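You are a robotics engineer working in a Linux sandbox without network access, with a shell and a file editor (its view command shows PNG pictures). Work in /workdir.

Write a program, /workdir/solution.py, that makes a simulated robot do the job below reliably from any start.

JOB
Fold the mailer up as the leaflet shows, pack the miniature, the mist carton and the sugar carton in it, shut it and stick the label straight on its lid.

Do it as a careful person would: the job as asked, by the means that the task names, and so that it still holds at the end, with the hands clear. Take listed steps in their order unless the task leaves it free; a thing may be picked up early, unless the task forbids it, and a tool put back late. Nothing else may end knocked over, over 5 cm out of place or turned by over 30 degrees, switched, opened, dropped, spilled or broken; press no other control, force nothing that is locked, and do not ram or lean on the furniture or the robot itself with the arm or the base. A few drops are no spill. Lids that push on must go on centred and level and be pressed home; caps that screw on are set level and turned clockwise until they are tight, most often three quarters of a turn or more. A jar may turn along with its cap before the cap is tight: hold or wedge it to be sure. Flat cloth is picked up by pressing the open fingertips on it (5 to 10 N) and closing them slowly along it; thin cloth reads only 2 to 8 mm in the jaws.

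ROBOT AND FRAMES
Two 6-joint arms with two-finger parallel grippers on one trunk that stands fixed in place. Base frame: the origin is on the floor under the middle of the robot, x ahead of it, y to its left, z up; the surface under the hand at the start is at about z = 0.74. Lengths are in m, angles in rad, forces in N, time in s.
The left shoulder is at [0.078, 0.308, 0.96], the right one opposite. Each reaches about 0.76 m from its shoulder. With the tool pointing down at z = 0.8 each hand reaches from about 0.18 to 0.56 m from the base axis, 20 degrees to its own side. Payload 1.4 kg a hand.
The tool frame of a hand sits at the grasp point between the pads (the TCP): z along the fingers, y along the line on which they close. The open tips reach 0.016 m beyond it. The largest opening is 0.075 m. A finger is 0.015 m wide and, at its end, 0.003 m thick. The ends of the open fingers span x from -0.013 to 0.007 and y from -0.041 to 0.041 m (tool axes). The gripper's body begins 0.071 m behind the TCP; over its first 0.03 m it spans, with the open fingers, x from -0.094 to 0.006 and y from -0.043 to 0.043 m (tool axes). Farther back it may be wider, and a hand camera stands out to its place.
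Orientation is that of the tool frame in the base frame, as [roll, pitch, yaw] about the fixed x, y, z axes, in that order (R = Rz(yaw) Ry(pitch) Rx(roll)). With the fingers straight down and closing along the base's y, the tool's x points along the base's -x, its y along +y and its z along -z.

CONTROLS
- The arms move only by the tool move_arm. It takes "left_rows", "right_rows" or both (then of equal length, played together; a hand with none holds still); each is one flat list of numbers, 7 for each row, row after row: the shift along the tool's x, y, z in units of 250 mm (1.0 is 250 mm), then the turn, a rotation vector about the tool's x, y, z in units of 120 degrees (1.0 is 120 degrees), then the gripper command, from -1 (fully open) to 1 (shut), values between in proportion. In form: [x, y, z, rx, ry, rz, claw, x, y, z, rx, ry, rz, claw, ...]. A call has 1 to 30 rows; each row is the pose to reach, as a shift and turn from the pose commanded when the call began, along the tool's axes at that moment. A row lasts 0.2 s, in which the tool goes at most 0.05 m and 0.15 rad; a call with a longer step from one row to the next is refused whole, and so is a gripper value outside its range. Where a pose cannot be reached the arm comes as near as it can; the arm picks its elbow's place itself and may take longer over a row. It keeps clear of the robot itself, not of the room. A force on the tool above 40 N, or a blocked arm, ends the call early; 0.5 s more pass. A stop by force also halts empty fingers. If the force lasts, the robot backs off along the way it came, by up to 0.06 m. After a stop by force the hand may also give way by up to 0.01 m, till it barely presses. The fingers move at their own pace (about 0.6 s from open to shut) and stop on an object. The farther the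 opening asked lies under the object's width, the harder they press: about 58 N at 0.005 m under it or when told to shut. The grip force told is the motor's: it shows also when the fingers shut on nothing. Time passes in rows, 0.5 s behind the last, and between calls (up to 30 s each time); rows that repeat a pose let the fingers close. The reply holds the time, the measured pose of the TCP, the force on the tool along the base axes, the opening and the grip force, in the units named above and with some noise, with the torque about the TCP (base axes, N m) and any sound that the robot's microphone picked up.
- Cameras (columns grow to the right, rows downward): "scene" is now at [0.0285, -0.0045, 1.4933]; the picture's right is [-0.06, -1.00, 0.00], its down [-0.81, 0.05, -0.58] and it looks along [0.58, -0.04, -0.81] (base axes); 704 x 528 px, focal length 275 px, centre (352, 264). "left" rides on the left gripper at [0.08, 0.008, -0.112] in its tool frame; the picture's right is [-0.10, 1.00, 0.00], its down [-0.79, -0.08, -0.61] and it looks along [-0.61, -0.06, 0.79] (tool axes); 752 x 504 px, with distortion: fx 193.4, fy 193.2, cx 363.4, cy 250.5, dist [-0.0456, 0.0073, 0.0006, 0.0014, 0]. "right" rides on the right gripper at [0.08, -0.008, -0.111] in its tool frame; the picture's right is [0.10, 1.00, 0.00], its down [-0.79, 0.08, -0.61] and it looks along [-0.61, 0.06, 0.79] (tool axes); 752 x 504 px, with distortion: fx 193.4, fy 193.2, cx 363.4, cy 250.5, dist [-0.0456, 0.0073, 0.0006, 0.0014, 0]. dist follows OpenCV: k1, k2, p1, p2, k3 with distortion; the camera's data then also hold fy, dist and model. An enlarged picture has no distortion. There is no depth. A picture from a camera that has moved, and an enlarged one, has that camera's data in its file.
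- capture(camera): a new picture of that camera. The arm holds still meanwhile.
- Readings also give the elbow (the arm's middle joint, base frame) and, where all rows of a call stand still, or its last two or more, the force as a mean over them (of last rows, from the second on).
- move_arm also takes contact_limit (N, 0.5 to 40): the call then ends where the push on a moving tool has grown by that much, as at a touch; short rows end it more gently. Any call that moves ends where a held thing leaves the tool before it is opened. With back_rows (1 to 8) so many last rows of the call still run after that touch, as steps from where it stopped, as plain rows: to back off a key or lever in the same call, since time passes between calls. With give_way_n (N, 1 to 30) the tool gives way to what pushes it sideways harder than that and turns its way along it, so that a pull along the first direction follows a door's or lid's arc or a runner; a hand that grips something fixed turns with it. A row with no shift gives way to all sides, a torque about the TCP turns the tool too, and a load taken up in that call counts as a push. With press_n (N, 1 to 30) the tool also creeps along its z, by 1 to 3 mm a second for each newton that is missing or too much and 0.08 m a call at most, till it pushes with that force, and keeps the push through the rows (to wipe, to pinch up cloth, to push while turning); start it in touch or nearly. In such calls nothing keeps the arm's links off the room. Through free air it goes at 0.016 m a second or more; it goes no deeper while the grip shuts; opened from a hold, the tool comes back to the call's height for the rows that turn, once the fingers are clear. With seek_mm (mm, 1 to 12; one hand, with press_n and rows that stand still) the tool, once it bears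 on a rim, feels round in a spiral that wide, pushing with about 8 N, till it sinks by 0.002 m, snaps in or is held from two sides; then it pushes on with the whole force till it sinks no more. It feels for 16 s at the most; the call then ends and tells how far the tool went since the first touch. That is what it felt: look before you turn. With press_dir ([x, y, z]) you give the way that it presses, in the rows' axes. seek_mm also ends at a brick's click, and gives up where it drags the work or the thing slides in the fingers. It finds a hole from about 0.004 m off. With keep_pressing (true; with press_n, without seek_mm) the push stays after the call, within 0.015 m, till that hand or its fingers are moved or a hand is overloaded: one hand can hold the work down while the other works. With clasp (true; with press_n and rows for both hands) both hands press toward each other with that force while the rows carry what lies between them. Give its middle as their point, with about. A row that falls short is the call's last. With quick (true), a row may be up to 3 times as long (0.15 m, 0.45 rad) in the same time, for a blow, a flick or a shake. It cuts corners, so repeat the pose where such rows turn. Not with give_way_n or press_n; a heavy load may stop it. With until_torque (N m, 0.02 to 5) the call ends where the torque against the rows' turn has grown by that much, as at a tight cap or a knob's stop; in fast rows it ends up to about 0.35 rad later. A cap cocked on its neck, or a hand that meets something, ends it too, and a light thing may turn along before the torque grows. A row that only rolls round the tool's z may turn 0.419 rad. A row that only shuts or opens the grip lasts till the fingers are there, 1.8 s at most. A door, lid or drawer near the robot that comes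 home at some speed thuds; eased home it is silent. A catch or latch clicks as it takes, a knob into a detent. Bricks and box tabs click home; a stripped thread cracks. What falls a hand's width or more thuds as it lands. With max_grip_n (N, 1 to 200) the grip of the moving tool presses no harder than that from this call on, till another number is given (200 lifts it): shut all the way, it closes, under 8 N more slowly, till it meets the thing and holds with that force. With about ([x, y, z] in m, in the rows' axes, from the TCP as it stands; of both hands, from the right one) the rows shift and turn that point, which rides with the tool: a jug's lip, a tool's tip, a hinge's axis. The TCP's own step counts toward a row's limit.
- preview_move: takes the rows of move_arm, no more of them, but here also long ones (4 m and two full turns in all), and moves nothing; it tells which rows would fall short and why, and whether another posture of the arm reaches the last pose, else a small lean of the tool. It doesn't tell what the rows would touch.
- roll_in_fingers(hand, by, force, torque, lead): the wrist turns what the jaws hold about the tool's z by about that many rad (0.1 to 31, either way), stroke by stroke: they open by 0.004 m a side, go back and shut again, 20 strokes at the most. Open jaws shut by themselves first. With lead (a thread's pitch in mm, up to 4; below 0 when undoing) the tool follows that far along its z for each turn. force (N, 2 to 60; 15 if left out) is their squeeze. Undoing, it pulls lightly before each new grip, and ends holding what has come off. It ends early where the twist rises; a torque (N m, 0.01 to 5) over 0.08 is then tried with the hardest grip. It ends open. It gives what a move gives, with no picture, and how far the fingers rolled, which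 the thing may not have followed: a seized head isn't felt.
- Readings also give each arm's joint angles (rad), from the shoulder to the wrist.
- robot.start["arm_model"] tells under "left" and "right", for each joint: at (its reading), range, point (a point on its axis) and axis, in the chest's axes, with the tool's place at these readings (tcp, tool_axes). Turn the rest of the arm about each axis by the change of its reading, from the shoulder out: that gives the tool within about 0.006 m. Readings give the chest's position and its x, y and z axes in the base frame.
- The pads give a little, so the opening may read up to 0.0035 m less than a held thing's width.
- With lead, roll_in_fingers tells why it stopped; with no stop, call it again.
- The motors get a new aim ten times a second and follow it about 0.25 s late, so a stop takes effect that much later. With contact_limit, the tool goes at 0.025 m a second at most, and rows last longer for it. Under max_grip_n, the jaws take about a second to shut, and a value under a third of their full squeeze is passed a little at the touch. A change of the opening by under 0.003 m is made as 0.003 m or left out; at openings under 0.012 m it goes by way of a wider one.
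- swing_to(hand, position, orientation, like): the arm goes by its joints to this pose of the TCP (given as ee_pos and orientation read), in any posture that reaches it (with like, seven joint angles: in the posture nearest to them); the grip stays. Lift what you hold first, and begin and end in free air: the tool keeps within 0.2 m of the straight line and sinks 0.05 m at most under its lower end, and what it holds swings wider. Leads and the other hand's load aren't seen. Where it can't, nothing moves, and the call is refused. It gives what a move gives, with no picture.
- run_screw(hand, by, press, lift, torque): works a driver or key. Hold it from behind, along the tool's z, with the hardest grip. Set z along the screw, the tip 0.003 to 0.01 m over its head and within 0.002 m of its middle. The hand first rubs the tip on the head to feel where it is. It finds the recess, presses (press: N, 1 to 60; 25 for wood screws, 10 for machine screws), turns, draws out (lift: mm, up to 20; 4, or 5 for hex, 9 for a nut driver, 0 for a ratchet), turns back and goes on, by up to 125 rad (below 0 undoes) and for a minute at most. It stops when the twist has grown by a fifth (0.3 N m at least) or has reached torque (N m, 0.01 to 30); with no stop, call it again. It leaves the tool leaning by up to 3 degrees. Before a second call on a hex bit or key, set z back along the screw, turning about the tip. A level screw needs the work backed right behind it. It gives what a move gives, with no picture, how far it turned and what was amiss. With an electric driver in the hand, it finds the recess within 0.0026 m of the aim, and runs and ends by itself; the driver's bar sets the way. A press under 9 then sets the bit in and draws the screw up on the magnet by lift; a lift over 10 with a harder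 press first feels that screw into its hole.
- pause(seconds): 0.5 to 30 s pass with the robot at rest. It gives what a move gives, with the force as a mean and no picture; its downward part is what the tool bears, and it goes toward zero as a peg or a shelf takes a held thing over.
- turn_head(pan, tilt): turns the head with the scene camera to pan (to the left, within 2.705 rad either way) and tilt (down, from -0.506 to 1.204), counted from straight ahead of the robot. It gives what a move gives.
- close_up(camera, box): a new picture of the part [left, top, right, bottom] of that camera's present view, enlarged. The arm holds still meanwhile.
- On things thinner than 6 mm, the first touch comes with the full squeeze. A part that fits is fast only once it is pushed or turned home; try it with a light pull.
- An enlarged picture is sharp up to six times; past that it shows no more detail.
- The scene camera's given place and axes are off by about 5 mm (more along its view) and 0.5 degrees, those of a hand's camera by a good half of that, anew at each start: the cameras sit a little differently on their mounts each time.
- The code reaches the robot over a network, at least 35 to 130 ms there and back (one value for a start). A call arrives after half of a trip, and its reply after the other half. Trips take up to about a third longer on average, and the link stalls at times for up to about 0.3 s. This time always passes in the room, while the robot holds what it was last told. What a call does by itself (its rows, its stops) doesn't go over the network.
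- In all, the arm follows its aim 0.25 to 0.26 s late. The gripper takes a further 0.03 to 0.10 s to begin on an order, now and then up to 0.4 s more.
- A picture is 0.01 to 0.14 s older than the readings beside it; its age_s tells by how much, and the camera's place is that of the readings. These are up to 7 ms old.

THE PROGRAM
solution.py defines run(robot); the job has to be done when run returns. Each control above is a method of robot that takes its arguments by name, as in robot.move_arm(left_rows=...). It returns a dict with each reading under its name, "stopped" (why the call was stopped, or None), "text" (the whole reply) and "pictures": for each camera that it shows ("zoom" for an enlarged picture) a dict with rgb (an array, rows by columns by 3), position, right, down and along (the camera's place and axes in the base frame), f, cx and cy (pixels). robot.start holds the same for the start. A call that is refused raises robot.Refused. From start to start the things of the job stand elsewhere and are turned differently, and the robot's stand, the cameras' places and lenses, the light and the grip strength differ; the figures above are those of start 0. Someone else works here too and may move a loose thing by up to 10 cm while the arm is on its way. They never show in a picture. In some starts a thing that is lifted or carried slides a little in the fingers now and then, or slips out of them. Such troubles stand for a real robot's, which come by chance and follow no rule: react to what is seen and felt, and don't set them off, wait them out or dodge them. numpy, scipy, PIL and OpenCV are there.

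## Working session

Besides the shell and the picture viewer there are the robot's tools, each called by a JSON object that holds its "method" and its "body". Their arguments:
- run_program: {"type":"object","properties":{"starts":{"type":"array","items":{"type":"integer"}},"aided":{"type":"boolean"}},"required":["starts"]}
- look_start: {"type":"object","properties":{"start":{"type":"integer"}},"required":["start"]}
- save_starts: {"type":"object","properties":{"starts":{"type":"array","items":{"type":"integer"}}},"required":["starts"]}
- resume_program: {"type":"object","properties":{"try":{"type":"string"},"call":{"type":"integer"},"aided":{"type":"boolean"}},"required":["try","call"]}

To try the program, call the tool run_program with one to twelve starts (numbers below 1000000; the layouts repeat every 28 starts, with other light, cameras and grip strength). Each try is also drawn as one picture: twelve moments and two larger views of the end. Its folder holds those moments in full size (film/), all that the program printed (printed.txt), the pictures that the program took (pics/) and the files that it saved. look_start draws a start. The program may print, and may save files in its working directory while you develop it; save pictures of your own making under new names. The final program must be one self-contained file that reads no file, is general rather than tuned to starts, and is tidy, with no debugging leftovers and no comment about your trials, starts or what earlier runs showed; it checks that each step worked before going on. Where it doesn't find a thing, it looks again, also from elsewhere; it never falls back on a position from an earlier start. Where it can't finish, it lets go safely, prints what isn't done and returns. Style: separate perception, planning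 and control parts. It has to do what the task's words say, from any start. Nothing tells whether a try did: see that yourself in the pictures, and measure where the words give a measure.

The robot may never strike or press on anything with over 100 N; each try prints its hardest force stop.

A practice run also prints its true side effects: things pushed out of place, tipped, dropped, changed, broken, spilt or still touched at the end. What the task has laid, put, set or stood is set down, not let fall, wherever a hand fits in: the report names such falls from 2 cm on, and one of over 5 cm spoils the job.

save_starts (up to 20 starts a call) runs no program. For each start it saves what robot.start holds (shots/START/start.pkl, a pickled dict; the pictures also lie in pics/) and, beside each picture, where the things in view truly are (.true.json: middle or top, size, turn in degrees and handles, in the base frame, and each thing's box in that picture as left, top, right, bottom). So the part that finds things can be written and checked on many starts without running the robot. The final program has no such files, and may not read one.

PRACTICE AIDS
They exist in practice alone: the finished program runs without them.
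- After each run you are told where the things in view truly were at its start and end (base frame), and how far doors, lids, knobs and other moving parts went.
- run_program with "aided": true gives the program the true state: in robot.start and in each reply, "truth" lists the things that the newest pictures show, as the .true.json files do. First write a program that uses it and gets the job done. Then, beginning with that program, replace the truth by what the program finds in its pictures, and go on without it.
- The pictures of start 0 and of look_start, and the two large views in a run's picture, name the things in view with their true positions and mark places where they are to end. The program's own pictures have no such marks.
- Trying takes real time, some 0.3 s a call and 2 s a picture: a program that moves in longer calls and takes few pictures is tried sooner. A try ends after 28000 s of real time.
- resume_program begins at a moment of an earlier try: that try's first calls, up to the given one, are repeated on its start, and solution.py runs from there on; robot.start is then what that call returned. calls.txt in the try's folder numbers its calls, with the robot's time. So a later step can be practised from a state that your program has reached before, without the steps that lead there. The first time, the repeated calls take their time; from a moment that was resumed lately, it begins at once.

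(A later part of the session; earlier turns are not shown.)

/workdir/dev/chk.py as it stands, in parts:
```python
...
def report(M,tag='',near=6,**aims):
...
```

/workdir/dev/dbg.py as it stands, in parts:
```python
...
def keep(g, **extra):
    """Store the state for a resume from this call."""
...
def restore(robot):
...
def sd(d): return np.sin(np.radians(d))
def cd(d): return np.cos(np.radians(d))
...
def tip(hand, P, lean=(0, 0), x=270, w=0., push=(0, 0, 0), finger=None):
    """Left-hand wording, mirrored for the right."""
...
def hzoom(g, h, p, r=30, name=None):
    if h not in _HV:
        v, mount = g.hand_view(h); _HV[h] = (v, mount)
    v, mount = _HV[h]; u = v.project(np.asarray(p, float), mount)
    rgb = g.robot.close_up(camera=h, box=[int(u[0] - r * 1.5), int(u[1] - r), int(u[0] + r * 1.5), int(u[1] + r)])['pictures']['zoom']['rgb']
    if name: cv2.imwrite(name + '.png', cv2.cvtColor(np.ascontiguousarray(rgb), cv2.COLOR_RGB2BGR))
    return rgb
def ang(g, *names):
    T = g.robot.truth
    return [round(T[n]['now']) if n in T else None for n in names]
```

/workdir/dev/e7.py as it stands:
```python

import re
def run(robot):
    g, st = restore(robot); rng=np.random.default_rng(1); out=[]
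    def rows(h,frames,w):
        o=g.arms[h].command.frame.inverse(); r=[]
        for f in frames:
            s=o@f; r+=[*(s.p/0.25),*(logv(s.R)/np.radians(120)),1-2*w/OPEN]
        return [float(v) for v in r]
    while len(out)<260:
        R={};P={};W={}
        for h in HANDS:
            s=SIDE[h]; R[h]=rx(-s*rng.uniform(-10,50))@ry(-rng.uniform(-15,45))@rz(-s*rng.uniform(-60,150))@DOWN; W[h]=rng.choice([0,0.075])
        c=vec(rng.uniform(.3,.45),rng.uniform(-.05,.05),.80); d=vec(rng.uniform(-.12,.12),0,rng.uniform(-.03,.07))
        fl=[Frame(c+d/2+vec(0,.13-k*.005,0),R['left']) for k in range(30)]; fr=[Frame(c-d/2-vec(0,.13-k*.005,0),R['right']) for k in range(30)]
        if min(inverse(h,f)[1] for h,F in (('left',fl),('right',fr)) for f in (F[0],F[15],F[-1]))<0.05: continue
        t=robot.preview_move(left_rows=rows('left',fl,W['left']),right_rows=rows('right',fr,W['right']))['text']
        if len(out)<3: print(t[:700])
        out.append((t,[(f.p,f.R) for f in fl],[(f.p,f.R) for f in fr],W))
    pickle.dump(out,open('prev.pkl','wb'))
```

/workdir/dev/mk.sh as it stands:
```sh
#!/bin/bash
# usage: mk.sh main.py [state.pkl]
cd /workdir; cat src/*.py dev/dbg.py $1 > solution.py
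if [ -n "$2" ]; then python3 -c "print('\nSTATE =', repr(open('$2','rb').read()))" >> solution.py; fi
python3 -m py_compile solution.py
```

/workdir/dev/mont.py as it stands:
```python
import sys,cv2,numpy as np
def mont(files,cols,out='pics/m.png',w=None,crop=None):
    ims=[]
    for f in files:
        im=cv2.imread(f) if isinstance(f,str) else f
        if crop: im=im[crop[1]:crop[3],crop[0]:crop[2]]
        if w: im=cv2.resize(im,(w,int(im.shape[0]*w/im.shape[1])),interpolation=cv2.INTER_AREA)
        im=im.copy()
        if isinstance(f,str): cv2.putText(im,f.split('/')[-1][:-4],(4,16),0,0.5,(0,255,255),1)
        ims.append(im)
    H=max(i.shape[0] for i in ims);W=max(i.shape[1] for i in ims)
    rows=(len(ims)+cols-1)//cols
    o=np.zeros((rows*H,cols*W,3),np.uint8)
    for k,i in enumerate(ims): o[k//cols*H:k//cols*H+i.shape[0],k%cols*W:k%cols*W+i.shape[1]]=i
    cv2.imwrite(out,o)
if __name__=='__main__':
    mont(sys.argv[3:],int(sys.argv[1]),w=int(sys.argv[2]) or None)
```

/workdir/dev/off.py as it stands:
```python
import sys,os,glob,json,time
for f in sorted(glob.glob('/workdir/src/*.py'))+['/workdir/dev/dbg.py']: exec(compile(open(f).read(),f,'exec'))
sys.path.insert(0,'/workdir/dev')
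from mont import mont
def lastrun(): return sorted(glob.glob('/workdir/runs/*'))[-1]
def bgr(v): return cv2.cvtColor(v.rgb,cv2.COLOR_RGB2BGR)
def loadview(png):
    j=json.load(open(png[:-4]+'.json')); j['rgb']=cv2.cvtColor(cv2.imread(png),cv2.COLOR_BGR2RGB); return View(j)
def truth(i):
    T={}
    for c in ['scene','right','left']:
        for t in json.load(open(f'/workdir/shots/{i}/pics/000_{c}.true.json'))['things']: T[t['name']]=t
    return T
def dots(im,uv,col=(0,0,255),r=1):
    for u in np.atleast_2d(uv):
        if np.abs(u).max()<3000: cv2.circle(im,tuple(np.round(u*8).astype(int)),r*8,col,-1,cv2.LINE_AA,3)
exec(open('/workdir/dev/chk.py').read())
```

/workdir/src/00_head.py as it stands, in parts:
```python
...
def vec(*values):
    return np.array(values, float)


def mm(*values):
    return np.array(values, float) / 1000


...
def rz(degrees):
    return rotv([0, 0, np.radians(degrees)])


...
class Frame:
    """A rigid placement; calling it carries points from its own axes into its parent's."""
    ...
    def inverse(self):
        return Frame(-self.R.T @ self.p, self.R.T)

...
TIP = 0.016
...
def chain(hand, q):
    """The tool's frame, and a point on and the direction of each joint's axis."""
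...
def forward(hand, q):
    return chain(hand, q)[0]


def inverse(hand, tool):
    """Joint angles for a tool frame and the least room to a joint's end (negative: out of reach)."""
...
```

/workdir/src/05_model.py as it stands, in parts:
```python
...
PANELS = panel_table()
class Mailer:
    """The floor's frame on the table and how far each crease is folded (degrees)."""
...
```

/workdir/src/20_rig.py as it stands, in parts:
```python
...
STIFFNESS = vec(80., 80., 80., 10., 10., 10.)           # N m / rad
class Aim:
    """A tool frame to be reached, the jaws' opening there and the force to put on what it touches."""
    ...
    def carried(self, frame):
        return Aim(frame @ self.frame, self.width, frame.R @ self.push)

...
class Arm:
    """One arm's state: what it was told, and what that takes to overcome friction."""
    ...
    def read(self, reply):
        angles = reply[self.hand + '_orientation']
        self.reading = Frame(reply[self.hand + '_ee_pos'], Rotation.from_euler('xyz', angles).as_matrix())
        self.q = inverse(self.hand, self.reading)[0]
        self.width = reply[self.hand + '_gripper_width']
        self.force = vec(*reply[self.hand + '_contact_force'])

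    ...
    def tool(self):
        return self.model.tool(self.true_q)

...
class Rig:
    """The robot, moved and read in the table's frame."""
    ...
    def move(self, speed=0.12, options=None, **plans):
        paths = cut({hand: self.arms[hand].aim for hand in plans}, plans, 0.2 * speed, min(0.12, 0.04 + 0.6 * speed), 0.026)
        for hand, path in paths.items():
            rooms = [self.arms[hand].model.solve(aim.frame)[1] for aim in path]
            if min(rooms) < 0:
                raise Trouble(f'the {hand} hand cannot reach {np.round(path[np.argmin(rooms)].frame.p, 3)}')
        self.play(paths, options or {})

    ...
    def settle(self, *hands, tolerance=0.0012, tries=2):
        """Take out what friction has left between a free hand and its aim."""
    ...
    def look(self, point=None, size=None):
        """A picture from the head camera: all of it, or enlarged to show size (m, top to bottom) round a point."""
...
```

{"method": "resume_program", "body": {"try": "006_start5", "call": 36, "aided": true}}

```text
start 5: the program ran to its end; ended at 216 s after 256 calls; force stops 0; side effects: gs box is still touched; picture: runs/018_start5/film.png
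truly, at the start (base frame, m): mailer middle [0.425, -0.045, 0.741], turned -96.0 degrees; miniature middle [0.374, 0.265, 0.75], turned -5.0 degrees; mailer inside top [0.429, -0.046, 0.743], turned -96.0 degrees; mist carton middle [0.59, 0.196, 0.748], turned -11.0 degrees; sugar carton middle [0.428, 0.373, 0.748], turned 153.0 degrees; label middle [0.407, -0.37, 0.815], turned -101.0 degrees; label feeder middle [0.456, -0.38, 0.777], turned -101.0 degrees; mailer right inner wall middle [0.405, -0.244, 0.741], turned to -0.0 degrees (shut 90.0, open 0.0); mailer right wall top middle [0.409, -0.208, 0.741], turned to -0.0 degrees (shut 90.0, open 0.0); mailer right front ear middle [0.336, -0.147, 0.741], turned to -0.0 degrees (shut 90.0, open 0.0); mailer right outer wall middle [0.412, -0.172, 0.741], turned to -0.0 degrees (shut 90.0, open 0.0); mailer right back ear middle [0.492, -0.163, 0.741], turned to 0.0 degrees (shut 90.0, open 0.0)
truly, at the end (base frame, m): mailer middle [0.425, -0.046, 0.741], turned -96.0 degrees; miniature middle [0.374, 0.265, 0.75], turned -5.0 degrees; mailer inside top [0.429, -0.046, 0.743], turned -96.0 degrees; mist carton middle [0.59, 0.196, 0.748], turned -11.0 degrees; sugar carton middle [0.428, 0.373, 0.748], turned 153.0 degrees; mailer left inner wall middle [0.444, 0.153, 0.742], turned to 0.2 degrees (shut 90.0, open 0.0); mailer front wall middle [0.345, -0.038, 0.742], turned to 0.0 degrees (shut 90.0, open 0.0); mailer left wall top middle [0.441, 0.117, 0.742], turned to 0.0 degrees (shut 90.0, open 0.0); mailer back wall middle [0.504, -0.053, 0.742], turned to 0.0 degrees (shut 90.0, open 0.0); mailer right outer wall middle [0.412, -0.172, 0.742], turned to 0.0 degrees (shut 90.0, open 0.0); mailer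 right front ear middle [0.336, -0.148, 0.742], turned to 0.0 degrees (shut 90.0, open 0.0); mailer left outer wall middle [0.437, 0.081, 0.742], turned to 0.1 degrees (shut 90.0, open 0.0); mailer right back ear middle [0.492, -0.163, 0.742], turned to 0.0 degrees (shut 90.0, open 0.0); mailer left front ear middle [0.357, 0.072, 0.742], turned to 0.0 degrees (shut 90.0, open 0.0); mailer right wall top middle [0.409, -0.209, 0.742], turned to -0.0 degrees (shut 90.0, open 0.0); mailer left back ear middle [0.513, 0.056, 0.742], turned to 0.0 degrees (shut 90.0, open 0.0)
truly, parts that move: mailer right inner wall turns from 90 (shut) to 0 (open) degrees: -0 at the start, -0 to -0 on the way, -0 at the end; mailer right wall top turns from 90 (shut) to 0 (open) degrees: -0 at the start, -0 to -0 on the way, -0 at the end; mailer right front ear turns from 90 (shut) to 0 (open) degrees: -0 at the start, -0 to -0 on the way, 0 at the end; mailer right outer wall turns from 90 (shut) to 0 (open) degrees: -0 at the start, -0 to -0 on the way, 0 at the end; mailer right back ear turns from 90 (shut) to 0 (open) degrees: 0 at the start, 0 to 0 on the way, 0 at the end; mailer front wall turns from 90 (shut) to 0 (open) degrees: 0 at the start, 0 to 0 on the way, 0 at the end; mailer back wall turns from 90 (shut) to 0 (open) degrees: -0 at the start, -0 to -0 on the way, 0 at the end; mailer left outer wall turns from 90 (shut) to 0 (open) degrees: -0 at the start, -0 to 7.8 on the way, 0.1 at the end
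(10, 2, 0.03) (-237.7,-0.2 L 0.8,-3.2)(-232.7,-0.0 L 3.2,-3.1)(-232.7,4.0 L 2.2,3.0)(-229.0,31.4 L 2.5,1.4) [7]
(10, 2, 0.03) (-238.5,0.1 L 1.0,-4.8)(-232.6,0.1 L 2.6,-3.2)(-232.9,4.3 L 1.9,2.4)(-229.2,31.1 L 2.0,1.7) [7]
(45, 2, 0.03) (-238.1,1.3 L -0.2,0.4)(-231.7,1.5 L 3.8,-1.6)(-226.1,7.6 L 1.2,0.7)(-220.8,33.0 L 0.8,0.8) [0]
(0, 2, 0.03) (-236.9,2.7 L 0.2,-3.9)(-218.9,3.2 L 0.7,-1.9)(-218.3,5.5 L 0.2,3.7)(-216.1,30.8 L 0.4,3.1) [0]
(-8, 2, 0.03) (-236.6,6.7 L -0.0,-6.3)(-233.1,7.1 L 2.6,-3.3)(-225.8,7.5 L 1.9,2.5)(-215.9,29.6 L 0.9,3.7) [0]
(5, 1, 0.03) (-238.2,-0.2 L 0.3,-2.4)(-233.1,0.2 L 2.0,-2.4)(-233.4,5.0 L 1.5,3.2)(-229.5,30.2 L 1.5,2.8) [7]
(5, 3, 0.03) (-236.0,-0.1 L 0.5,-3.1)(-231.9,0.1 L 3.7,-2.0)(-232.4,4.4 L 3.3,3.2)(-227.9,31.6 L 3.4,2.1) [6]
(5, 5, 0.03) (-236.3,-0.2 L 0.5,-2.9)(-231.1,0.4 L 5.6,-2.8)(-231.5,3.4 L 5.0,3.4)(-226.0,32.2 L 5.1,2.2) [3]
(10, 2, 0.01) (-237.1,-0.2 L 0.5,-2.1)(-232.7,0.1 L 3.0,-2.6)(-232.6,5.1 L 2.4,2.1)(-228.8,30.9 L 2.4,1.7) [7]
(20, 1, 0.01) (-237.4,0.0 L 0.6,-2.3)(-237.9,0.3 L 3.6,-6.4)(-233.5,2.2 L 0.8,2.4)(-226.6,30.7 L 0.4,1.5) [0]
(20, 2, 0.03) (-237.0,0.1 L 1.2,-2.7)(-234.5,0.4 L 4.3,-5.2)(-231.9,3.6 L 2.2,0.9)(-227.9,30.7 L 2.4,0.5) [8]
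(30, 2, 0.01) (-238.0,0.8 L 0.4,-0.6)(-231.8,0.9 L 3.9,-3.2)(-231.9,4.6 L 2.7,-0.5)(-219.0,34.0 L 0.4,0.9) [0]
(5, 2, 0.08) (-237.5,0.1 L 0.1,-1.4)(-231.4,0.6 L 2.5,-1.3)(-231.4,4.4 L 2.2,3.5)(-228.4,30.2 L 2.3,2.8) [7]
(10, 2, 0.03) (-237.8,-0.0 L 0.8,-2.7)(-232.1,0.4 L 3.0,-3.0)(-232.1,4.1 L 2.1,2.5)(-228.6,30.7 L 2.3,1.7) [7]
```

```bash
cd /workdir && python3 dev/mont.py 3 380 runs/018_start5/z{0,2,3}{a,b,c}.png
```

```text
(no output)
```

View /workdir/pics/m.png

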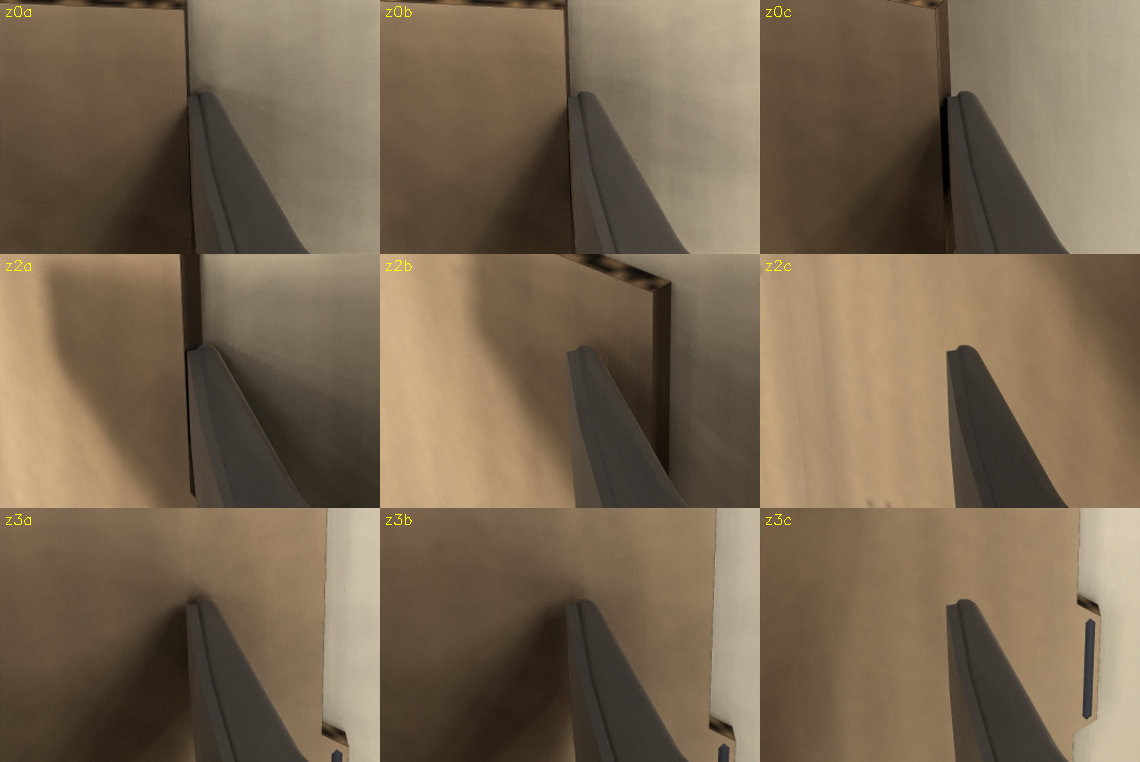

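```bash
cd /workdir
cat > dev/e8.py <<'E'

def run(robot):
    g, st = restore(robot); B = st['blank']
    def go(speed=0.1, **k): g.move(speed=speed, **{h: [a.carried(B) for a in v] for h, v in k.items()})
    def S(): g.look(B(mm(0,-70,0)),0.2); return ang(g,'front wall')
    def H2(z,push=(0,0,0)): return tip('right',(-35,37,z),(25,0),270,push=push)
    go(right=[H2(150),H2(15)]); go(0.03, right=[H2(3), H2(3,(2,-1, -20))])
    a=g.arms['left']
    for n,(tilt,F,v) in enumerate(((7,4,.03),(7,6,.03),(7,8,.03),(12,6,.03),(4,6,.03),(7,6,.06))):
      try:
        def T(y,z,push=(0,0,0)): return tip('left',(-45,y,z),(10,tilt),180,40,push,finger=(0,-1,0))
        def now():
            f=np.sign(a.tool.R[:,1]@B.R@vec(0,-1,0)); p=B.inverse()(a.tool(vec(0,f*(a.width/2+.0015),TIP)))*1000; L=B.R.T@a.load
            return f'({p[1]:.1f},{p[2]:.1f} L {L[1]:.1f},{L[2]:.1f})'
        go(left=[T(-119, 40), T(-119, 10)]); g.settle('left')
        go(0.03, left=[T(-119, 0.5)]); s=now()
        go(0.02, left=[T(-113.5, 0.5), T(-113.5, 0.5, (0,2, 0)), T(-113.5, 0.5, (0,F/2+1, 0)),T(-113.5, 0.5, (0,F, 0))]); s+=now()
        for seg in ((4,8,12),(20,30)):
            go(v, left=[T(-47-67*cd(b), 0.5+67*sd(b), (0,F*cd(b),-F*sd(b)+1.5)) for b in seg]); s+=now()+str(S())
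        go(0.06, left=[T(-105,34),T(-125,30)]); print((tilt,F,v),s,S())
        def V(z,push=(0,0,0)): return tip('left',(-45,-105,z),(10,10),180,0,push)
        go(left=[V(50)]); go(0.05,left=[V(3),V(3,(0,0,-8))]); go(left=[V(40)]); print('flattened',S())
      except Trouble as e: print(e)
E
dev/mk.sh dev/e8.py runs/006_start5/state36.pkl
```

```text
(no output)
```

{"method": "resume_program", "body": {"try": "006_start5", "call": 36, "aided": true}}

```text
start 5: the program ran to its end; ended at 169 s after 163 calls; force stops 0; side effects: gs box is still touched; picture: runs/019_start5/film.png
truly, at the start (base frame, m): mailer middle [0.425, -0.045, 0.741], turned -96.0 degrees; miniature middle [0.374, 0.265, 0.75], turned -5.0 degrees; mailer inside top [0.429, -0.046, 0.743], turned -96.0 degrees; mist carton middle [0.59, 0.196, 0.748], turned -11.0 degrees; sugar carton middle [0.428, 0.373, 0.748], turned 153.0 degrees; label middle [0.407, -0.37, 0.815], turned -101.0 degrees; label feeder middle [0.456, -0.38, 0.777], turned -101.0 degrees; mailer right inner wall middle [0.405, -0.244, 0.741], turned to -0.0 degrees (shut 90.0, open 0.0); mailer right wall top middle [0.409, -0.208, 0.741], turned to -0.0 degrees (shut 90.0, open 0.0); mailer right front ear middle [0.336, -0.147, 0.741], turned to -0.0 degrees (shut 90.0, open 0.0); mailer right outer wall middle [0.412, -0.172, 0.741], turned to -0.0 degrees (shut 90.0, open 0.0); mailer right back ear middle [0.492, -0.163, 0.741], turned to 0.0 degrees (shut 90.0, open 0.0)
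truly, at the end (base frame, m): mailer middle [0.431, -0.044, 0.741], turned -100.0 degrees; miniature middle [0.374, 0.265, 0.75], turned -5.0 degrees; mailer inside top [0.435, -0.045, 0.743], turned -100.0 degrees; mist carton middle [0.59, 0.196, 0.748], turned -11.0 degrees; sugar carton middle [0.428, 0.373, 0.748], turned 153.0 degrees; label middle [0.407, -0.37, 0.815], turned -101.0 degrees; mailer back wall middle [0.51, -0.057, 0.742], turned to 0.0 degrees (shut 90.0, open 0.0); mailer front wall middle [0.353, -0.03, 0.742], turned to 0.6 degrees (shut 90.0, open 0.0); mailer right back ear middle [0.49, -0.166, 0.742], turned to 0.1 degrees (shut 90.0, open 0.0); mailer right outer wall middle [0.41, -0.169, 0.742], turned to 0.0 degrees (shut 90.0, open 0.0); mailer left front ear middle [0.373, 0.078, 0.742], turned to 0.0 degrees (shut 90.0, open 0.0); mailer right wall top middle [0.404, -0.205, 0.742], turned to -0.0 degrees (shut 90.0, open 0.0); mailer right front ear middle [0.335, -0.139, 0.742], turned to 0.0 degrees (shut 90.0, open 0.0); mailer lid middle [0.588, -0.071, 0.742], turned to -0.0 degrees (shut 90.0, open 0.0); mailer right lid wing middle [0.568, -0.175, 0.742], turned to 0.0 degrees (shut 90.0, open 0.0); mailer left outer wall middle [0.453, 0.081, 0.742], turned to 0.0 degrees (shut 90.0, open 0.0)
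truly, parts that move: mailer right inner wall turns from 90 (shut) to 0 (open) degrees: -0 at the start, -0 to -0 on the way, -0 at the end; mailer right wall top turns from 90 (shut) to 0 (open) degrees: -0 at the start, -0 to -0 on the way, -0 at the end; mailer right front ear turns from 90 (shut) to 0 (open) degrees: -0 at the start, -0 to -0 on the way, 0 at the end; mailer right outer wall turns from 90 (shut) to 0 (open) degrees: -0 at the start, -0 to -0 on the way, 0 at the end; mailer right back ear turns from 90 (shut) to 0 (open) degrees: 0 at the start, 0 to 0.1 on the way, 0.1 at the end; mailer back wall turns from 90 (shut) to 0 (open) degrees: -0 at the start, -0 to 0.1 on the way, 0 at the end; mailer front wall turns from 90 (shut) to 0 (open) degrees: 0 at the start, 0 to 0.6 on the way, 0.6 at the end; mailer lid turns from 90 (shut) to 0 (open) degrees: -0 at the start, -0 to -0 on the way, -0 at the end
(7, 4, 0.03) (-120.9,1.4 L 0.9,-4.3)(-112.2,2.0 L 4.1,-2.3)(-89.1,25.2 L 0.5,1.7)[0](-82.1,40.9 L -0.7,2.0)[0] [0]
flattened [0]
(7, 6, 0.03) (-118.0,1.3 L 0.9,-3.5)(-111.5,1.8 L 6.3,-2.4)(-84.3,19.9 L 1.0,4.2)[0](-70.7,41.2 L -1.0,2.2)[0] [0]
flattened [0]
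(7, 8, 0.03) (-117.8,1.4 L 1.1,-4.2)(-102.1,2.9 L 6.8,-2.0)(-57.3,35.7 L -0.2,2.3)[0](-61.1,42.4 L -0.7,1.5)[0] [0]
flattened [0]
(12, 6, 0.03) (-121.5,1.5 L 1.8,-4.9)(-76.4,12.8 L 1.3,-1.4)(-70.8,32.0 L -0.6,1.3)[0](-74.1,42.7 L -0.8,1.1)[0] [0]
flattened [0]
(4, 6, 0.03) (-116.1,1.6 L 0.6,-2.9)(-102.7,2.1 L 4.9,-1.4)(-70.4,29.8 L 0.6,0.8)[1](-68.9,41.0 L -0.6,1.9)[1] [1]
flattened [1]
(7, 6, 0.06) (-118.7,1.5 L 0.9,-3.6)(-102.7,2.4 L 5.0,-1.7)(-72.3,29.4 L -0.0,2.1)[1](-71.5,40.7 L -0.8,1.9)[1] [1]
flattened [1]
```

```bash
cd /workdir && cat > dev/e8.py <<'E'

def run(robot):
    g, st = restore(robot); B = st['blank']
    def go(speed=0.1, **k): g.move(speed=speed, **{h: [a.carried(B) for a in v] for h, v in k.items()})
    def S(): g.look(B(mm(0,0,0)),0.25); return ang(g,'front wall','back wall','lid')
    def H2(z,push=(0,0,0)): return tip('right',(-25,37,z),(25,0),270,push=push)
    go(right=[H2(150),H2(15)]); go(0.03, right=[H2(3), H2(3,(2,-1, -20))])
    a=g.arms['left']
    def now():
        f=np.sign(a.tool.R[:,1]@B.R@vec(0,-1,0)); p=B.inverse()(a.tool(vec(0,f*(a.width/2+.0015),TIP)))*1000; L=B.R.T@a.load
        return f'({p[1]:.1f},{p[2]:.1f} L {L[1]:.1f},{L[2]:.1f})'
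    for n,(inw,tilt,F,v) in enumerate(((0,7,3,.03),(0,7,5,.03),(-5,7,4,.03),(0,4,4,.015),(0,10,4,.015))):
      try:
        def T(y,z,push=(0,0,0)): return tip('left',(-45,y,z),(inw,tilt),180,50,push,finger=(0,-1,0))
        go(left=[T(-119, 40), T(-119, 10)]); g.settle('left')
        go(0.03, left=[T(-119, 0.5)]); s=now()
        go(0.02, left=[T(-113.5, 0.5), T(-113.5, 0.5, (0,1, 0)), T(-113.5, 0.5, (0,2, 0)), T(-113.5, 0.5, (0,F/2+1, 0)),T(-113.5, 0.5, (0,F, 0))]); s+=now()
        if n==0: hzoom(g,'left',(0,np.sign(a.tool.R[:,1]@B.R@vec(0,-1,0))*.0265,.014),12,f'z{n}a')
        for seg in ((2,4),(8,12),(20,30)):
            go(v, left=[T(-47-67*cd(b), 0.5+67*sd(b), (0,F*cd(b),-F*sd(b))) for b in seg]); s+=now()+str(S()[0])
        go(0.06, left=[T(-105,34),T(-125,30)]); print((inw,tilt,F,v),s,S())
        def V(z,push=(0,0,0)): return tip('left',(-45,-105,z),(10,10),180,0,push)
        if S()[0]>1: go(left=[V(50)]); go(0.05,left=[V(3),V(3,(0,0,-8))]); go(left=[V(40)]); print('flattened',S())
      except Trouble as e: print(e)
    def H(z,push=(0,0,0)): return tip('right',(0,170,z),(15,25),270,push=push)
    go(right=[H2(3),H2(40),H(40),H(15)]); go(0.03, right=[H(3), H(3,(0, 0, -16))])
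    inw,tilt,F=0,7,2.5
    for top in (40,60,80):
        go(left=[T(-119, 60),T(-135,40), T(-119, 10)]); g.settle('left')
        go(0.03, left=[T(-119, 0.5)]); s=now()
        go(0.02, left=[T(-113.5, 0.5), T(-113.5, 0.5, (0,1, 0)), T(-113.5, 0.5, (0,F, 0))]); s+=now()
        go(0.04, left=[T(-113.5+z*z/380, z, (0, F, 0)) for z in np.arange(10,top+1,10)]); s+=now()+str(S())
        go(0.05, left=[T(-113.5+z*z/380, z) for z in (top,)]+[T(-135,top-10)]); print('far',top,s,S())
        if S()[2]>2: break
E
dev/mk.sh dev/e8.py runs/006_start5/state36.pkl
```

```text
(no output)
```

{"method": "resume_program", "body": {"try": "006_start5", "call": 36, "aided": true}}

```text
start 5: the program crashed; ended at 144 s after 131 calls; force stops 0; side effects: gs box lid is still touched; picture: runs/020_start5/film.png
truly, at the start (base frame, m): mailer middle [0.425, -0.045, 0.741], turned -96.0 degrees; miniature middle [0.374, 0.265, 0.75], turned -5.0 degrees; mailer inside top [0.429, -0.046, 0.743], turned -96.0 degrees; mist carton middle [0.59, 0.196, 0.748], turned -11.0 degrees; sugar carton middle [0.428, 0.373, 0.748], turned 153.0 degrees; label middle [0.407, -0.37, 0.815], turned -101.0 degrees; label feeder middle [0.456, -0.38, 0.777], turned -101.0 degrees; mailer right inner wall middle [0.405, -0.244, 0.741], turned to -0.0 degrees (shut 90.0, open 0.0); mailer right wall top middle [0.409, -0.208, 0.741], turned to -0.0 degrees (shut 90.0, open 0.0); mailer right front ear middle [0.336, -0.147, 0.741], turned to -0.0 degrees (shut 90.0, open 0.0); mailer right outer wall middle [0.412, -0.172, 0.741], turned to -0.0 degrees (shut 90.0, open 0.0); mailer right back ear middle [0.492, -0.163, 0.741], turned to 0.0 degrees (shut 90.0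, open 0.0)
truly, at the end (base frame, m): mailer middle [0.425, -0.044, 0.742], turned -96.0 degrees; mailer inside top [0.429, -0.045, 0.743], turned -96.0 degrees; mist carton middle [0.59, 0.196, 0.748], turned -11.0 degrees; label middle [0.407, -0.37, 0.815], turned -101.0 degrees; mailer lid middle [0.583, -0.06, 0.741], turned to 0.0 degrees (shut 90.0, open 0.0); mailer front wall middle [0.346, -0.036, 0.742], turned to 0.3 degrees (shut 90.0, open 0.0); mailer tuck flap middle [0.657, -0.068, 0.741], turned to 0.0 degrees (shut 90.0, open 0.0); mailer back wall middle [0.505, -0.052, 0.741], turned to -0.0 degrees (shut 90.0, open 0.0); mailer left front ear middle [0.358, 0.073, 0.742], turned to 0.0 degrees (shut 90.0, open 0.0); mailer right lid wing middle [0.571, -0.166, 0.741], turned to 0.0 degrees (shut 90.0, open 0.0); mailer left lid wing middle [0.593, 0.046, 0.741], turned to 0.0 degrees (shut 90.0, open 0.0); mailer right back ear middle [0.492, -0.162, 0.742], turned to 0.0 degrees (shut 90.0, open 0.0); mailer left outer wall middle [0.438, 0.082, 0.742], turned to 0.1 degrees (shut 90.0, open 0.0); mailer left back ear middle [0.514, 0.057, 0.742], turned to 0.0 degrees (shut 90.0, open 0.0); mailer right front ear middle [0.336, -0.146, 0.742], turned to 0.0 degrees (shut 90.0, open 0.0); mailer left wall top middle [0.442, 0.119, 0.742], turned to -0.0 degrees (shut 90.0, open 0.0)
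truly, parts that move: mailer right inner wall turns from 90 (shut) to 0 (open) degrees: -0 at the start, -0 to -0 on the way, -0 at the end; mailer right wall top turns from 90 (shut) to 0 (open) degrees: -0 at the start, -0 to -0 on the way, -0 at the end; mailer right front ear turns from 90 (shut) to 0 (open) degrees: -0 at the start, -0 to -0 on the way, 0 at the end; mailer right outer wall turns from 90 (shut) to 0 (open) degrees: -0 at the start, -0 to -0 on the way, 0 at the end; mailer right back ear turns from 90 (shut) to 0 (open) degrees: 0 at the start, 0 to 0 on the way, 0 at the end; mailer back wall turns from 90 (shut) to 0 (open) degrees: -0 at the start, -0 to 0.1 on the way, -0 at the end; mailer front wall turns from 90 (shut) to 0 (open) degrees: 0 at the start, 0 to 6.8 on the way, 0.3 at the end; mailer lid turns from 90 (shut) to 0 (open) degrees: -0 at the start, -0 to 0.1 on the way, 0 at the end
(0, 7, 3, 0.03) (-118.9,0.6 L 0.2,-2.0)(-113.4,1.2 L 3.3,-1.8)(-112.9,3.5 L 2.2,2.8)2(-99.9,16.4 L 1.1,1.7)1(-91.8,33.6 L -0.4,1.8)1 [1, 0, 0]
(0, 7, 5, 0.03) (-119.6,0.6 L 0.6,-2.0)(-112.5,1.0 L 5.5,-2.1)(-111.9,3.4 L 4.3,2.4)2(-111.9,9.5 L 3.8,2.4)7(-83.4,34.5 L 0.2,1.7)0 [0, 0, 0]
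(-5, 7, 4, 0.03) (-115.8,1.8 L 0.3,-2.2)(-113.1,1.1 L 4.1,-1.4)(-112.6,2.5 L 3.2,2.5)1(-112.5,8.3 L 3.0,2.4)5(-86.2,34.2 L 0.0,1.1)0 [0, 0, 0]
(0, 4, 4, 0.015) (-118.2,1.2 L 0.3,-2.8)(-112.5,0.7 L 3.8,-0.7)(-112.0,1.8 L 2.9,4.1)0(-111.8,8.8 L 2.6,4.2)6(-85.1,32.7 L -0.6,2.8)0 [0, 0, 0]
(0, 10, 4, 0.015) (-118.6,0.7 L 0.1,-1.3)(-112.6,0.9 L 4.2,-1.8)(-112.4,5.1 L 3.1,2.3)3(-112.0,10.0 L 2.6,2.6)7(-86.2,35.2 L -0.4,0.8)0 [0, 0, 0]
Traceback (most recent call last):
  File "solution.py", line 746, in run
    go(left=[T(-119, 60),T(-135,40), T(-119, 10)]); g.settle('left')
    ~~^^^^^^^^^^^^^^^^^^^^^^^^^^^^^^^^^^^^^^^^^^^^
  File "solution.py", line 721, in go
    def go(speed=0.1, **k): g.move(speed=speed, **{h: [a.carried(B) for a in v] for h, v in k.items()})
                            ~~~~~~^^^^^^^^^^^^^^^^^^^^^^^^^^^^^^^^^^^^^^^^^^^^^^^^^^^^^^^^^^^^^^^^^^^^^
  File "solution.py", line 523, in move
    self.play(paths, options or {})
    ~~~~~~~~~^^^^^^^^^^^^^^^^^^^^^^
  File "solution.py", line 535, in play
    raise Trouble(verdict)
<run_path>.Trouble: left hand would fall short: row 1, 2, 3 (row 1: the arm would meet the other arm; short by 0.009 m and 0.017 rad; another posture of the arm reaches the last pose)
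```

```bash
cd /workdir && cat > /tmp/a.py <<'E'
exec(open('/workdir/dev/off.py').read())
B=Frame([0.425,-0.045,0.74],rz(-96)); M=Mailer(B)
from scipy.spatial.distance import cdist
R=tip('right',(0,170,3),(15,25),270,push=(0,0,-16)).carried(B)
for P in ((-45,-119,60),(-45,-125,30)):
  L=tip('left',P,(0,7),180,50,finger=(0,-1,0)).carried(B)
  report(M,'',left=L,right=R)
def cmd(h,a):
    q=inverse(h,a.frame)[0]; tool,P,ax=chain(h,q); return Aim(forward(h,q+np.cross(ax,tool(vec(0,0,TIP))-P)@a.push/STIFFNESS),a.width)
Rc=cmd('right',R); report(M,'',left=L,right=Rc); print(B.inverse()(Rc.frame.p),B.inverse()(R.frame.p))
for h,a in (('left',L),('right',Rc)):
    print(np.round(B.inverse()(chain(h,inverse(h,a.frame)[0])[1][2:5])*1000), np.round(B.inverse()(a.frame(mm(80,0,-112)))*1000))
E
python3 /tmp/a.py
```

```text
 | l room 0.74 tbl 76 | r room 0.89 tbl 14 | gap 71
 | l room 0.84 tbl 46 | r room 0.89 tbl 14 | gap 72
 | l room 0.84 tbl 46 | r room 0.82 tbl -67 back:-1 lid:-1 back earR:-1 wingR:2 | gap 46
[ 0.0484  0.0921 -0.0656] [0.0038 0.1634 0.0171]
[[-164. -270.  421.]
 [  -5. -125.  288.]
 [  -1. -121.  215.]] [-125. -114.  160.]
[[168. -97. 305.]
 [ 67.  97. 178.]
 [ 62. 109. 106.]] [52. -5. 32.]
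```

```bash
cd /workdir && cat >> dev/chk.py <<'E'
def cmd(h,a):
    q=inverse(h,a.frame)[0]; tool,P,ax=chain(h,q); return Aim(forward(h,q+np.cross(ax,tool(vec(0,0,TIP))-P)@a.push/STIFFNESS),a.width)
E
sed -i "s/hands_gap(aims\[\"left\"\],aims\[\"right\"\])\*1000:.0f}'/hands_gap(aims[\"left\"],aims[\"right\"])*1000:.0f} cmd {hands_gap(cmd(\"left\",aims[\"left\"]),cmd(\"right\",aims[\"right\"]))*1000:.0f}'/" dev/chk.py
cat > /tmp/a.py <<'E'
exec(open('/workdir/dev/off.py').read())
B=Frame([0.425,-0.045,0.74],rz(-96)); M=Mailer(B)
for lean,x in (((15,25),270),((25,15),270),((15,15),180),((30,10),200),((20,5),270)):
  R=tip('right',(-20,170,3),lean,x,push=(0,0,-11)).carried(B)
  for z in (1,100):
    L=tip('left',(-45,-113+z*z/380,z),(0,7),180,40,(0,2.5,0),finger=(0,-1,0)).carried(B)
    report(M,f'{lean} {x} {z} {np.round(B.R.T@(cmd("right",R).frame.p-R.frame.p)*1000)}',left=L,right=R,near=-5)
E
python3 /tmp/a.py
```

```text
(15, 25) 270 1 [ 28. -48. -58.] | l room 0.92 tbl 17 | r room 0.97 tbl 14 | gap 71 cmd 29
(15, 25) 270 100 [ 28. -48. -58.] | l room 0.57 tbl 116 | r room 0.97 tbl 14 | gap 67 cmd 54
(25, 15) 270 1 [ 27. -36. -57.] | l room 0.92 tbl 17 | r room 0.52 tbl 14 | gap 95 cmd 58
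(25, 15) 270 100 [ 27. -36. -57.] | l room 0.57 tbl 116 | r room 0.52 tbl 14 | gap 78 cmd 82
(15, 15) 180 1 [ 22. -45. -55.] | l room 0.92 tbl 17 | r room 0.67 tbl 15 | gap 83 cmd 76
(15, 15) 180 100 [ 22. -45. -55.] | l room 0.57 tbl 116 | r room 0.67 tbl 15 | gap 51 cmd 22
(30, 10) 200 1 [ 26. -40. -55.] | l room 0.92 tbl 17 | r room 0.55 tbl 13 | gap 119 cmd 114
(30, 10) 200 100 [ 26. -40. -55.] | l room 0.57 tbl 116 | r room 0.55 tbl 13 | gap 85 cmd 65
(20, 5) 270 1 [ 30. -43. -52.] | l room 0.92 tbl 17 | r room -0.56(J3) tbl 16 | gap 117 cmd 68
(20, 5) 270 100 [ 30. -43. -52.] | l room 0.57 tbl 116 | r room -0.56(J3) tbl 16 | gap 84 cmd 74
```

```bash
cd /workdir && cat > dev/e8.py <<'E'

def run(robot):
    g, st = restore(robot); B = st['blank']
    def go(speed=0.1, **k): g.move(speed=speed, **{h: [a.carried(B) for a in v] for h, v in k.items()})
    def S(): g.look(B(mm(0,0,0)),0.25); return ang(g,'front wall','back wall','lid')
    a=g.arms['left']
    def now(fing=True):
        f=np.sign(a.tool.R[:,1]@B.R@vec(0,-1,0))*fing; p=B.inverse()(a.tool(vec(0,f*(a.width/2+.0015),TIP)))*1000; L=B.R.T@a.load
        return f'({p[0]:.0f},{p[1]:.1f},{p[2]:.1f} L {L[1]:.1f},{L[2]:.1f})'
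    def H(z,push=(0,0,0)): return tip('right',(-10,165,z),(30,10),200,push=push)
    go(right=[H(140),H(15)]); go(0.03, right=[H(3), H(3,(0, 0, -13))])
    F=2.5
    def T(y,z,push=(0,0,0)): return tip('left',(-30,y,z),(0,7),180,40,push,finger=(0,-1,0))
    for top in (50,80,110):
        go(left=[T(-140,top-10), T(-135,40), T(-119, 10)]); g.settle('left')
        go(0.03, left=[T(-119, 0.5)]); s=now()
        go(0.02, left=[T(-113.5, 0.5), T(-113.5, 0.5, (0,1, 0)), T(-113.5, 0.5, (0,F, 0))]); s+=now()
        go(0.04, left=[T(-113.5+z*z/380, z, (0, F, 0)) for z in np.arange(10,top+1,10)]); s+=now()+str(S())
        go(0.05, left=[T(-113.5+z*z/380, z) for z in (top,)]+[T(-135,top-10)]); print('far',top,s,S(),g.robot.truth['front wall']['centre'])
        if g.robot.truth['front wall']['centre'][2]>0.748: break
    else: return
    def P(a,r=50,off=4,push=0): return tip('left',(-45,-46.5-r*cd(a)-off*sd(a),1.5+r*sd(a)-off*cd(a)),(25,40),170,push=push*vec(0,sd(a),cd(a)))
    def U(y,z): return tip('left',(-45,y,z),(25,40),170)
    go(left=[U(-130,50),U(-122,5)]); go(0.03,left=[U(-102,3)]); print('under',now(0),S())
    def H2(z,push=(0,0,0)): return tip('right',(-35,37,z),(30,0),270,push=push)
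    go(right=[H(3),H(60),H2(60)]); go(0.04,right=[H2(3),H2(3,(0,0,-14))]); print('held',S(),g.robot.truth['mailer'])
    keep(g,blank=B)
    last=10
    for b in (25,50,80,110,140,165,178):
        go(0.04,left=[P(c,push=1) for c in np.linspace(last,b,4)[1:]]); last=b; print(b,now(0),S())
    go(0.04,left=[P(178,push=6)]); print('pressed',now(0),S())
    go(0.08,left=[P(b) for b in (178,150,120,90,60)]); print('free',now(0),S())
    keep(g,blank=B)
    go(left=[U(-100,90),U(-30,90),U(-30,58)])
    for b in (70,45,20,3):
        go(0.05,left=[P(c,55,-4,-1) for c in (b+20,b+10,b)]); print(b,now(0),S())
        go(0.08,left=[P(c,55,-4) for c in np.linspace(b,95,4)]); print('free',now(0),S())
E
dev/mk.sh dev/e8.py runs/006_start5/state36.pkl
```

```text
(no output)
```

{"method": "resume_program", "body": {"try": "006_start5", "call": 36, "aided": true}}

```text
start 5: the program crashed; ended at 79 s after 20 calls; force stops 0; side effects: gs box front is still touched; gs box lid is still touched; picture: runs/021_start5/film.png
truly, at the start (base frame, m): mailer middle [0.425, -0.045, 0.741], turned -96.0 degrees; miniature middle [0.374, 0.265, 0.75], turned -5.0 degrees; mailer inside top [0.429, -0.046, 0.743], turned -96.0 degrees; mist carton middle [0.59, 0.196, 0.748], turned -11.0 degrees; sugar carton middle [0.428, 0.373, 0.748], turned 153.0 degrees; label middle [0.407, -0.37, 0.815], turned -101.0 degrees; label feeder middle [0.456, -0.38, 0.777], turned -101.0 degrees; mailer right inner wall middle [0.405, -0.244, 0.741], turned to -0.0 degrees (shut 90.0, open 0.0); mailer right wall top middle [0.409, -0.208, 0.741], turned to -0.0 degrees (shut 90.0, open 0.0); mailer right front ear middle [0.336, -0.147, 0.741], turned to -0.0 degrees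 (shut 90.0, open 0.0); mailer right outer wall middle [0.412, -0.172, 0.741], turned to -0.0 degrees (shut 90.0, open 0.0); mailer right back ear middle [0.492, -0.163, 0.741], turned to 0.0 degrees (shut 90.0, open 0.0)
truly, at the end (base frame, m): mailer middle [0.425, -0.045, 0.742], turned -96.0 degrees; miniature middle [0.374, 0.265, 0.75], turned -5.0 degrees; mailer inside top [0.429, -0.046, 0.743], turned -96.0 degrees; mist carton middle [0.59, 0.196, 0.748], turned -11.0 degrees; sugar carton middle [0.428, 0.373, 0.748], turned 153.0 degrees; label middle [0.407, -0.37, 0.815], turned -101.0 degrees; mailer lid middle [0.583, -0.061, 0.741], turned to 0.0 degrees (shut 90.0, open 0.0); mailer front wall middle [0.346, -0.037, 0.742], turned to -0.0 degrees (shut 90.0, open 0.0); mailer tuck flap middle [0.657, -0.068, 0.741], turned to 0.0 degrees (shut 90.0, open 0.0); mailer back wall middle [0.505, -0.053, 0.742], turned to -0.0 degrees (shut 90.0, open 0.0); mailer left front ear middle [0.358, 0.072, 0.742], turned to -0.0 degrees (shut 90.0, open 0.0); mailer right lid wing middle [0.571, -0.166, 0.741], turned to 0.0 degrees (shut 90.0, open 0.0); mailer right back ear middle [0.492, -0.163, 0.742], turned to 0.0 degrees (shut 90.0, open 0.0); mailer left lid wing middle [0.592, 0.045, 0.741], turned to 0.0 degrees (shut 90.0, open 0.0); mailer left outer wall middle [0.437, 0.081, 0.742], turned to -0.0 degrees (shut 90.0, open 0.0); mailer right front ear middle [0.336, -0.147, 0.742], turned to 0.0 degrees (shut 90.0, open 0.0)
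truly, parts that move: mailer right inner wall turns from 90 (shut) to 0 (open) degrees: -0 at the start, -0 to -0 on the way, -0 at the end; mailer right wall top turns from 90 (shut) to 0 (open) degrees: -0 at the start, -0 to -0 on the way, -0 at the end; mailer right front ear turns from 90 (shut) to 0 (open) degrees: -0 at the start, -0 to -0 on the way, 0 at the end; mailer right outer wall turns from 90 (shut) to 0 (open) degrees: -0 at the start, -0 to -0 on the way, 0 at the end; mailer right back ear turns from 90 (shut) to 0 (open) degrees: 0 at the start, 0 to 0 on the way, 0 at the end; mailer lid turns from 90 (shut) to 0 (open) degrees: -0 at the start, -0 to -0 on the way, 0 at the end; mailer tuck flap turns from 90 (shut) to 0 (open) degrees: -0 at the start, -0 to -0 on the way, 0 at the end; mailer back wall turns from 90 (shut) to 0 (open) degrees: -0 at the start, -0 to -0 on the way, -0 at the end
Traceback (most recent call last):
  File "solution.py", line 735, in run
    go(0.04, left=[T(-113.5+z*z/380, z, (0, F, 0)) for z in np.arange(10,top+1,10)]); s+=now()+str(S())
    ~~^^^^^^^^^^^^^^^^^^^^^^^^^^^^^^^^^^^^^^^^^^^^^^^^^^^^^^^^^^^^^^^^^^^^^^^^^^^^^^
  File "solution.py", line 721, in go
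    def go(speed=0.1, **k): g.move(speed=speed, **{h: [a.carried(B) for a in v] for h, v in k.items()})
                            ~~~~~~^^^^^^^^^^^^^^^^^^^^^^^^^^^^^^^^^^^^^^^^^^^^^^^^^^^^^^^^^^^^^^^^^^^^^
  File "solution.py", line 523, in move
    self.play(paths, options or {})
    ~~~~~~~~~^^^^^^^^^^^^^^^^^^^^^^
  File "solution.py", line 535, in play
    raise Trouble(verdict)
<run_path>.Trouble: left hand would fall short: row 4, 5, 6, 7, 8, 9, 10 (row 4: the arm would meet the other arm; short by 0.003 m and 0.0 rad; no clear posture reaches the last pose from here; it does with the tool turned by [-0.017, -0.262, 0.017] rad about the base axes)
```

```bash
cd /workdir && python3 -c "
import cv2,glob
im=cv2.imread('runs/021_start5/film.png'); cv2.imwrite('pics/m.png',cv2.resize(im[660:900,150:490],None,fx=2.5,fy=2.5,interpolation=cv2.INTER_CUBIC))"
cat > /tmp/a.py <<'E'
exec(open('/workdir/dev/off.py').read())
B=Frame([0.425,-0.045,0.74],rz(-96)); M=Mailer(B)
from scipy.spatial.distance import cdist
R=tip('right',(-10,165,3),(30,10),200,push=(0,0,-13)).carried(B)
L=tip('left',(-30,-111,30),(0,7),180,40,(0,2.5,0),finger=(0,-1,0)).carried(B)
report(M,'',left=L,right=R)
for h,a in (('left',cmd('left',L)),('right',cmd('right',R))):
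    q=inverse(h,a.frame)[0]; print(np.round(np.degrees(q)),np.round(B.inverse()(chain(h,q)[1][2:5])*1000))
E
python3 /tmp/a.py
```

```text
 | l room 0.80 tbl 46 | r room 0.58 tbl 13 | gap 94 cmd 90
[ 54.  44.  89.  40.  97. -43.] [[-156. -263.  411.]
 [   8. -113.  291.]
 [  15. -106.  218.]]
[ 19.  74.  53.  44.  70. -40.] [[176. -88. 293.]
 [ 78. 122. 195.]
 [ 73. 133. 122.]]
```

View /workdir/pics/m.png

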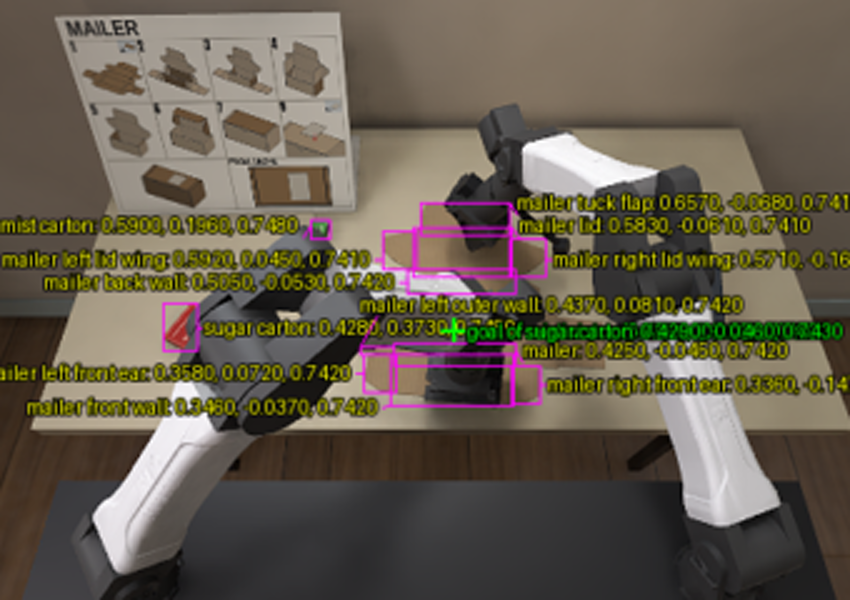

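```bash
cd /workdir && sed -i 's/len(out)<260/len(out)<700/; s/default_rng(1)/default_rng(2)/; s/c=vec(rng.uniform(.3,.45),rng.uniform(-.05,.05),.80); d=vec(rng.uniform(-.12,.12),0,rng.uniform(-.03,.07))/c=vec(rng.uniform(.38,.46),rng.uniform(-.05,.05),.82); d=vec(rng.uniform(-.26,.26),0,rng.uniform(-.08,.08))/; s/\.13-k\*\.005/.12-k*.006/g; s/if len(out)<3: print(t\[:700\])/pass/; s/rng.uniform(-10,50)/rng.uniform(-15,40)/; s/rng.uniform(-15,45)/rng.uniform(-15,35)/' dev/e7.py && dev/mk.sh dev/e7.py runs/006_start5/state36.pkl
```

```text
(no output)
```

{"method": "resume_program", "body": {"try": "006_start5", "call": 36, "aided": true}}

```text
start 5: the program ran to its end; ended at 131 s after 701 calls; force stops 0; side effects: none; picture: runs/022_start5/film.png
truly, at the start (base frame, m): mailer middle [0.425, -0.045, 0.741], turned -96.0 degrees; miniature middle [0.374, 0.265, 0.75], turned -5.0 degrees; mailer inside top [0.429, -0.046, 0.743], turned -96.0 degrees; mist carton middle [0.59, 0.196, 0.748], turned -11.0 degrees; sugar carton middle [0.428, 0.373, 0.748], turned 153.0 degrees; label middle [0.407, -0.37, 0.815], turned -101.0 degrees; label feeder middle [0.456, -0.38, 0.777], turned -101.0 degrees; mailer right inner wall middle [0.405, -0.244, 0.741], turned to -0.0 degrees (shut 90.0, open 0.0); mailer right wall top middle [0.409, -0.208, 0.741], turned to -0.0 degrees (shut 90.0, open 0.0); mailer right front ear middle [0.336, -0.147, 0.741], turned to -0.0 degrees (shut 90.0, open 0.0); mailer right outer wall middle [0.412, -0.172, 0.741], turned to -0.0 degrees (shut 90.0, open 0.0); mailer right back ear middle [0.492, -0.163, 0.741], turned to 0.0 degrees (shut 90.0, open 0.0)
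truly, at the end (base frame, m): mailer middle [0.425, -0.045, 0.741], turned -96.0 degrees; miniature middle [0.374, 0.265, 0.75], turned -5.0 degrees; mailer inside top [0.429, -0.046, 0.743], turned -96.0 degrees; mist carton middle [0.59, 0.196, 0.748], turned -11.0 degrees; sugar carton middle [0.428, 0.373, 0.748], turned 153.0 degrees; label middle [0.407, -0.37, 0.815], turned -101.0 degrees; label feeder middle [0.456, -0.38, 0.777], turned -101.0 degrees; mailer right inner wall middle [0.405, -0.244, 0.741], turned to -0.0 degrees (shut 90.0, open 0.0); mailer right wall top middle [0.409, -0.208, 0.741], turned to -0.0 degrees (shut 90.0, open 0.0)
truly, parts that move: mailer right inner wall turns from 90 (shut) to 0 (open) degrees: -0 at the start, -0 to -0 on the way, -0 at the end; mailer right wall top turns from 90 (shut) to 0 (open) degrees: -0 at the start, -0 to -0 on the way, -0 at the end; mailer right front ear turns from 90 (shut) to 0 (open) degrees: -0 at the start, -0 to -0 on the way, -0 at the end; mailer right outer wall turns from 90 (shut) to 0 (open) degrees: -0 at the start, -0 to -0 on the way, -0 at the end; mailer right back ear turns from 90 (shut) to 0 (open) degrees: 0 at the start, 0 to 0 on the way, 0 at the end
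```

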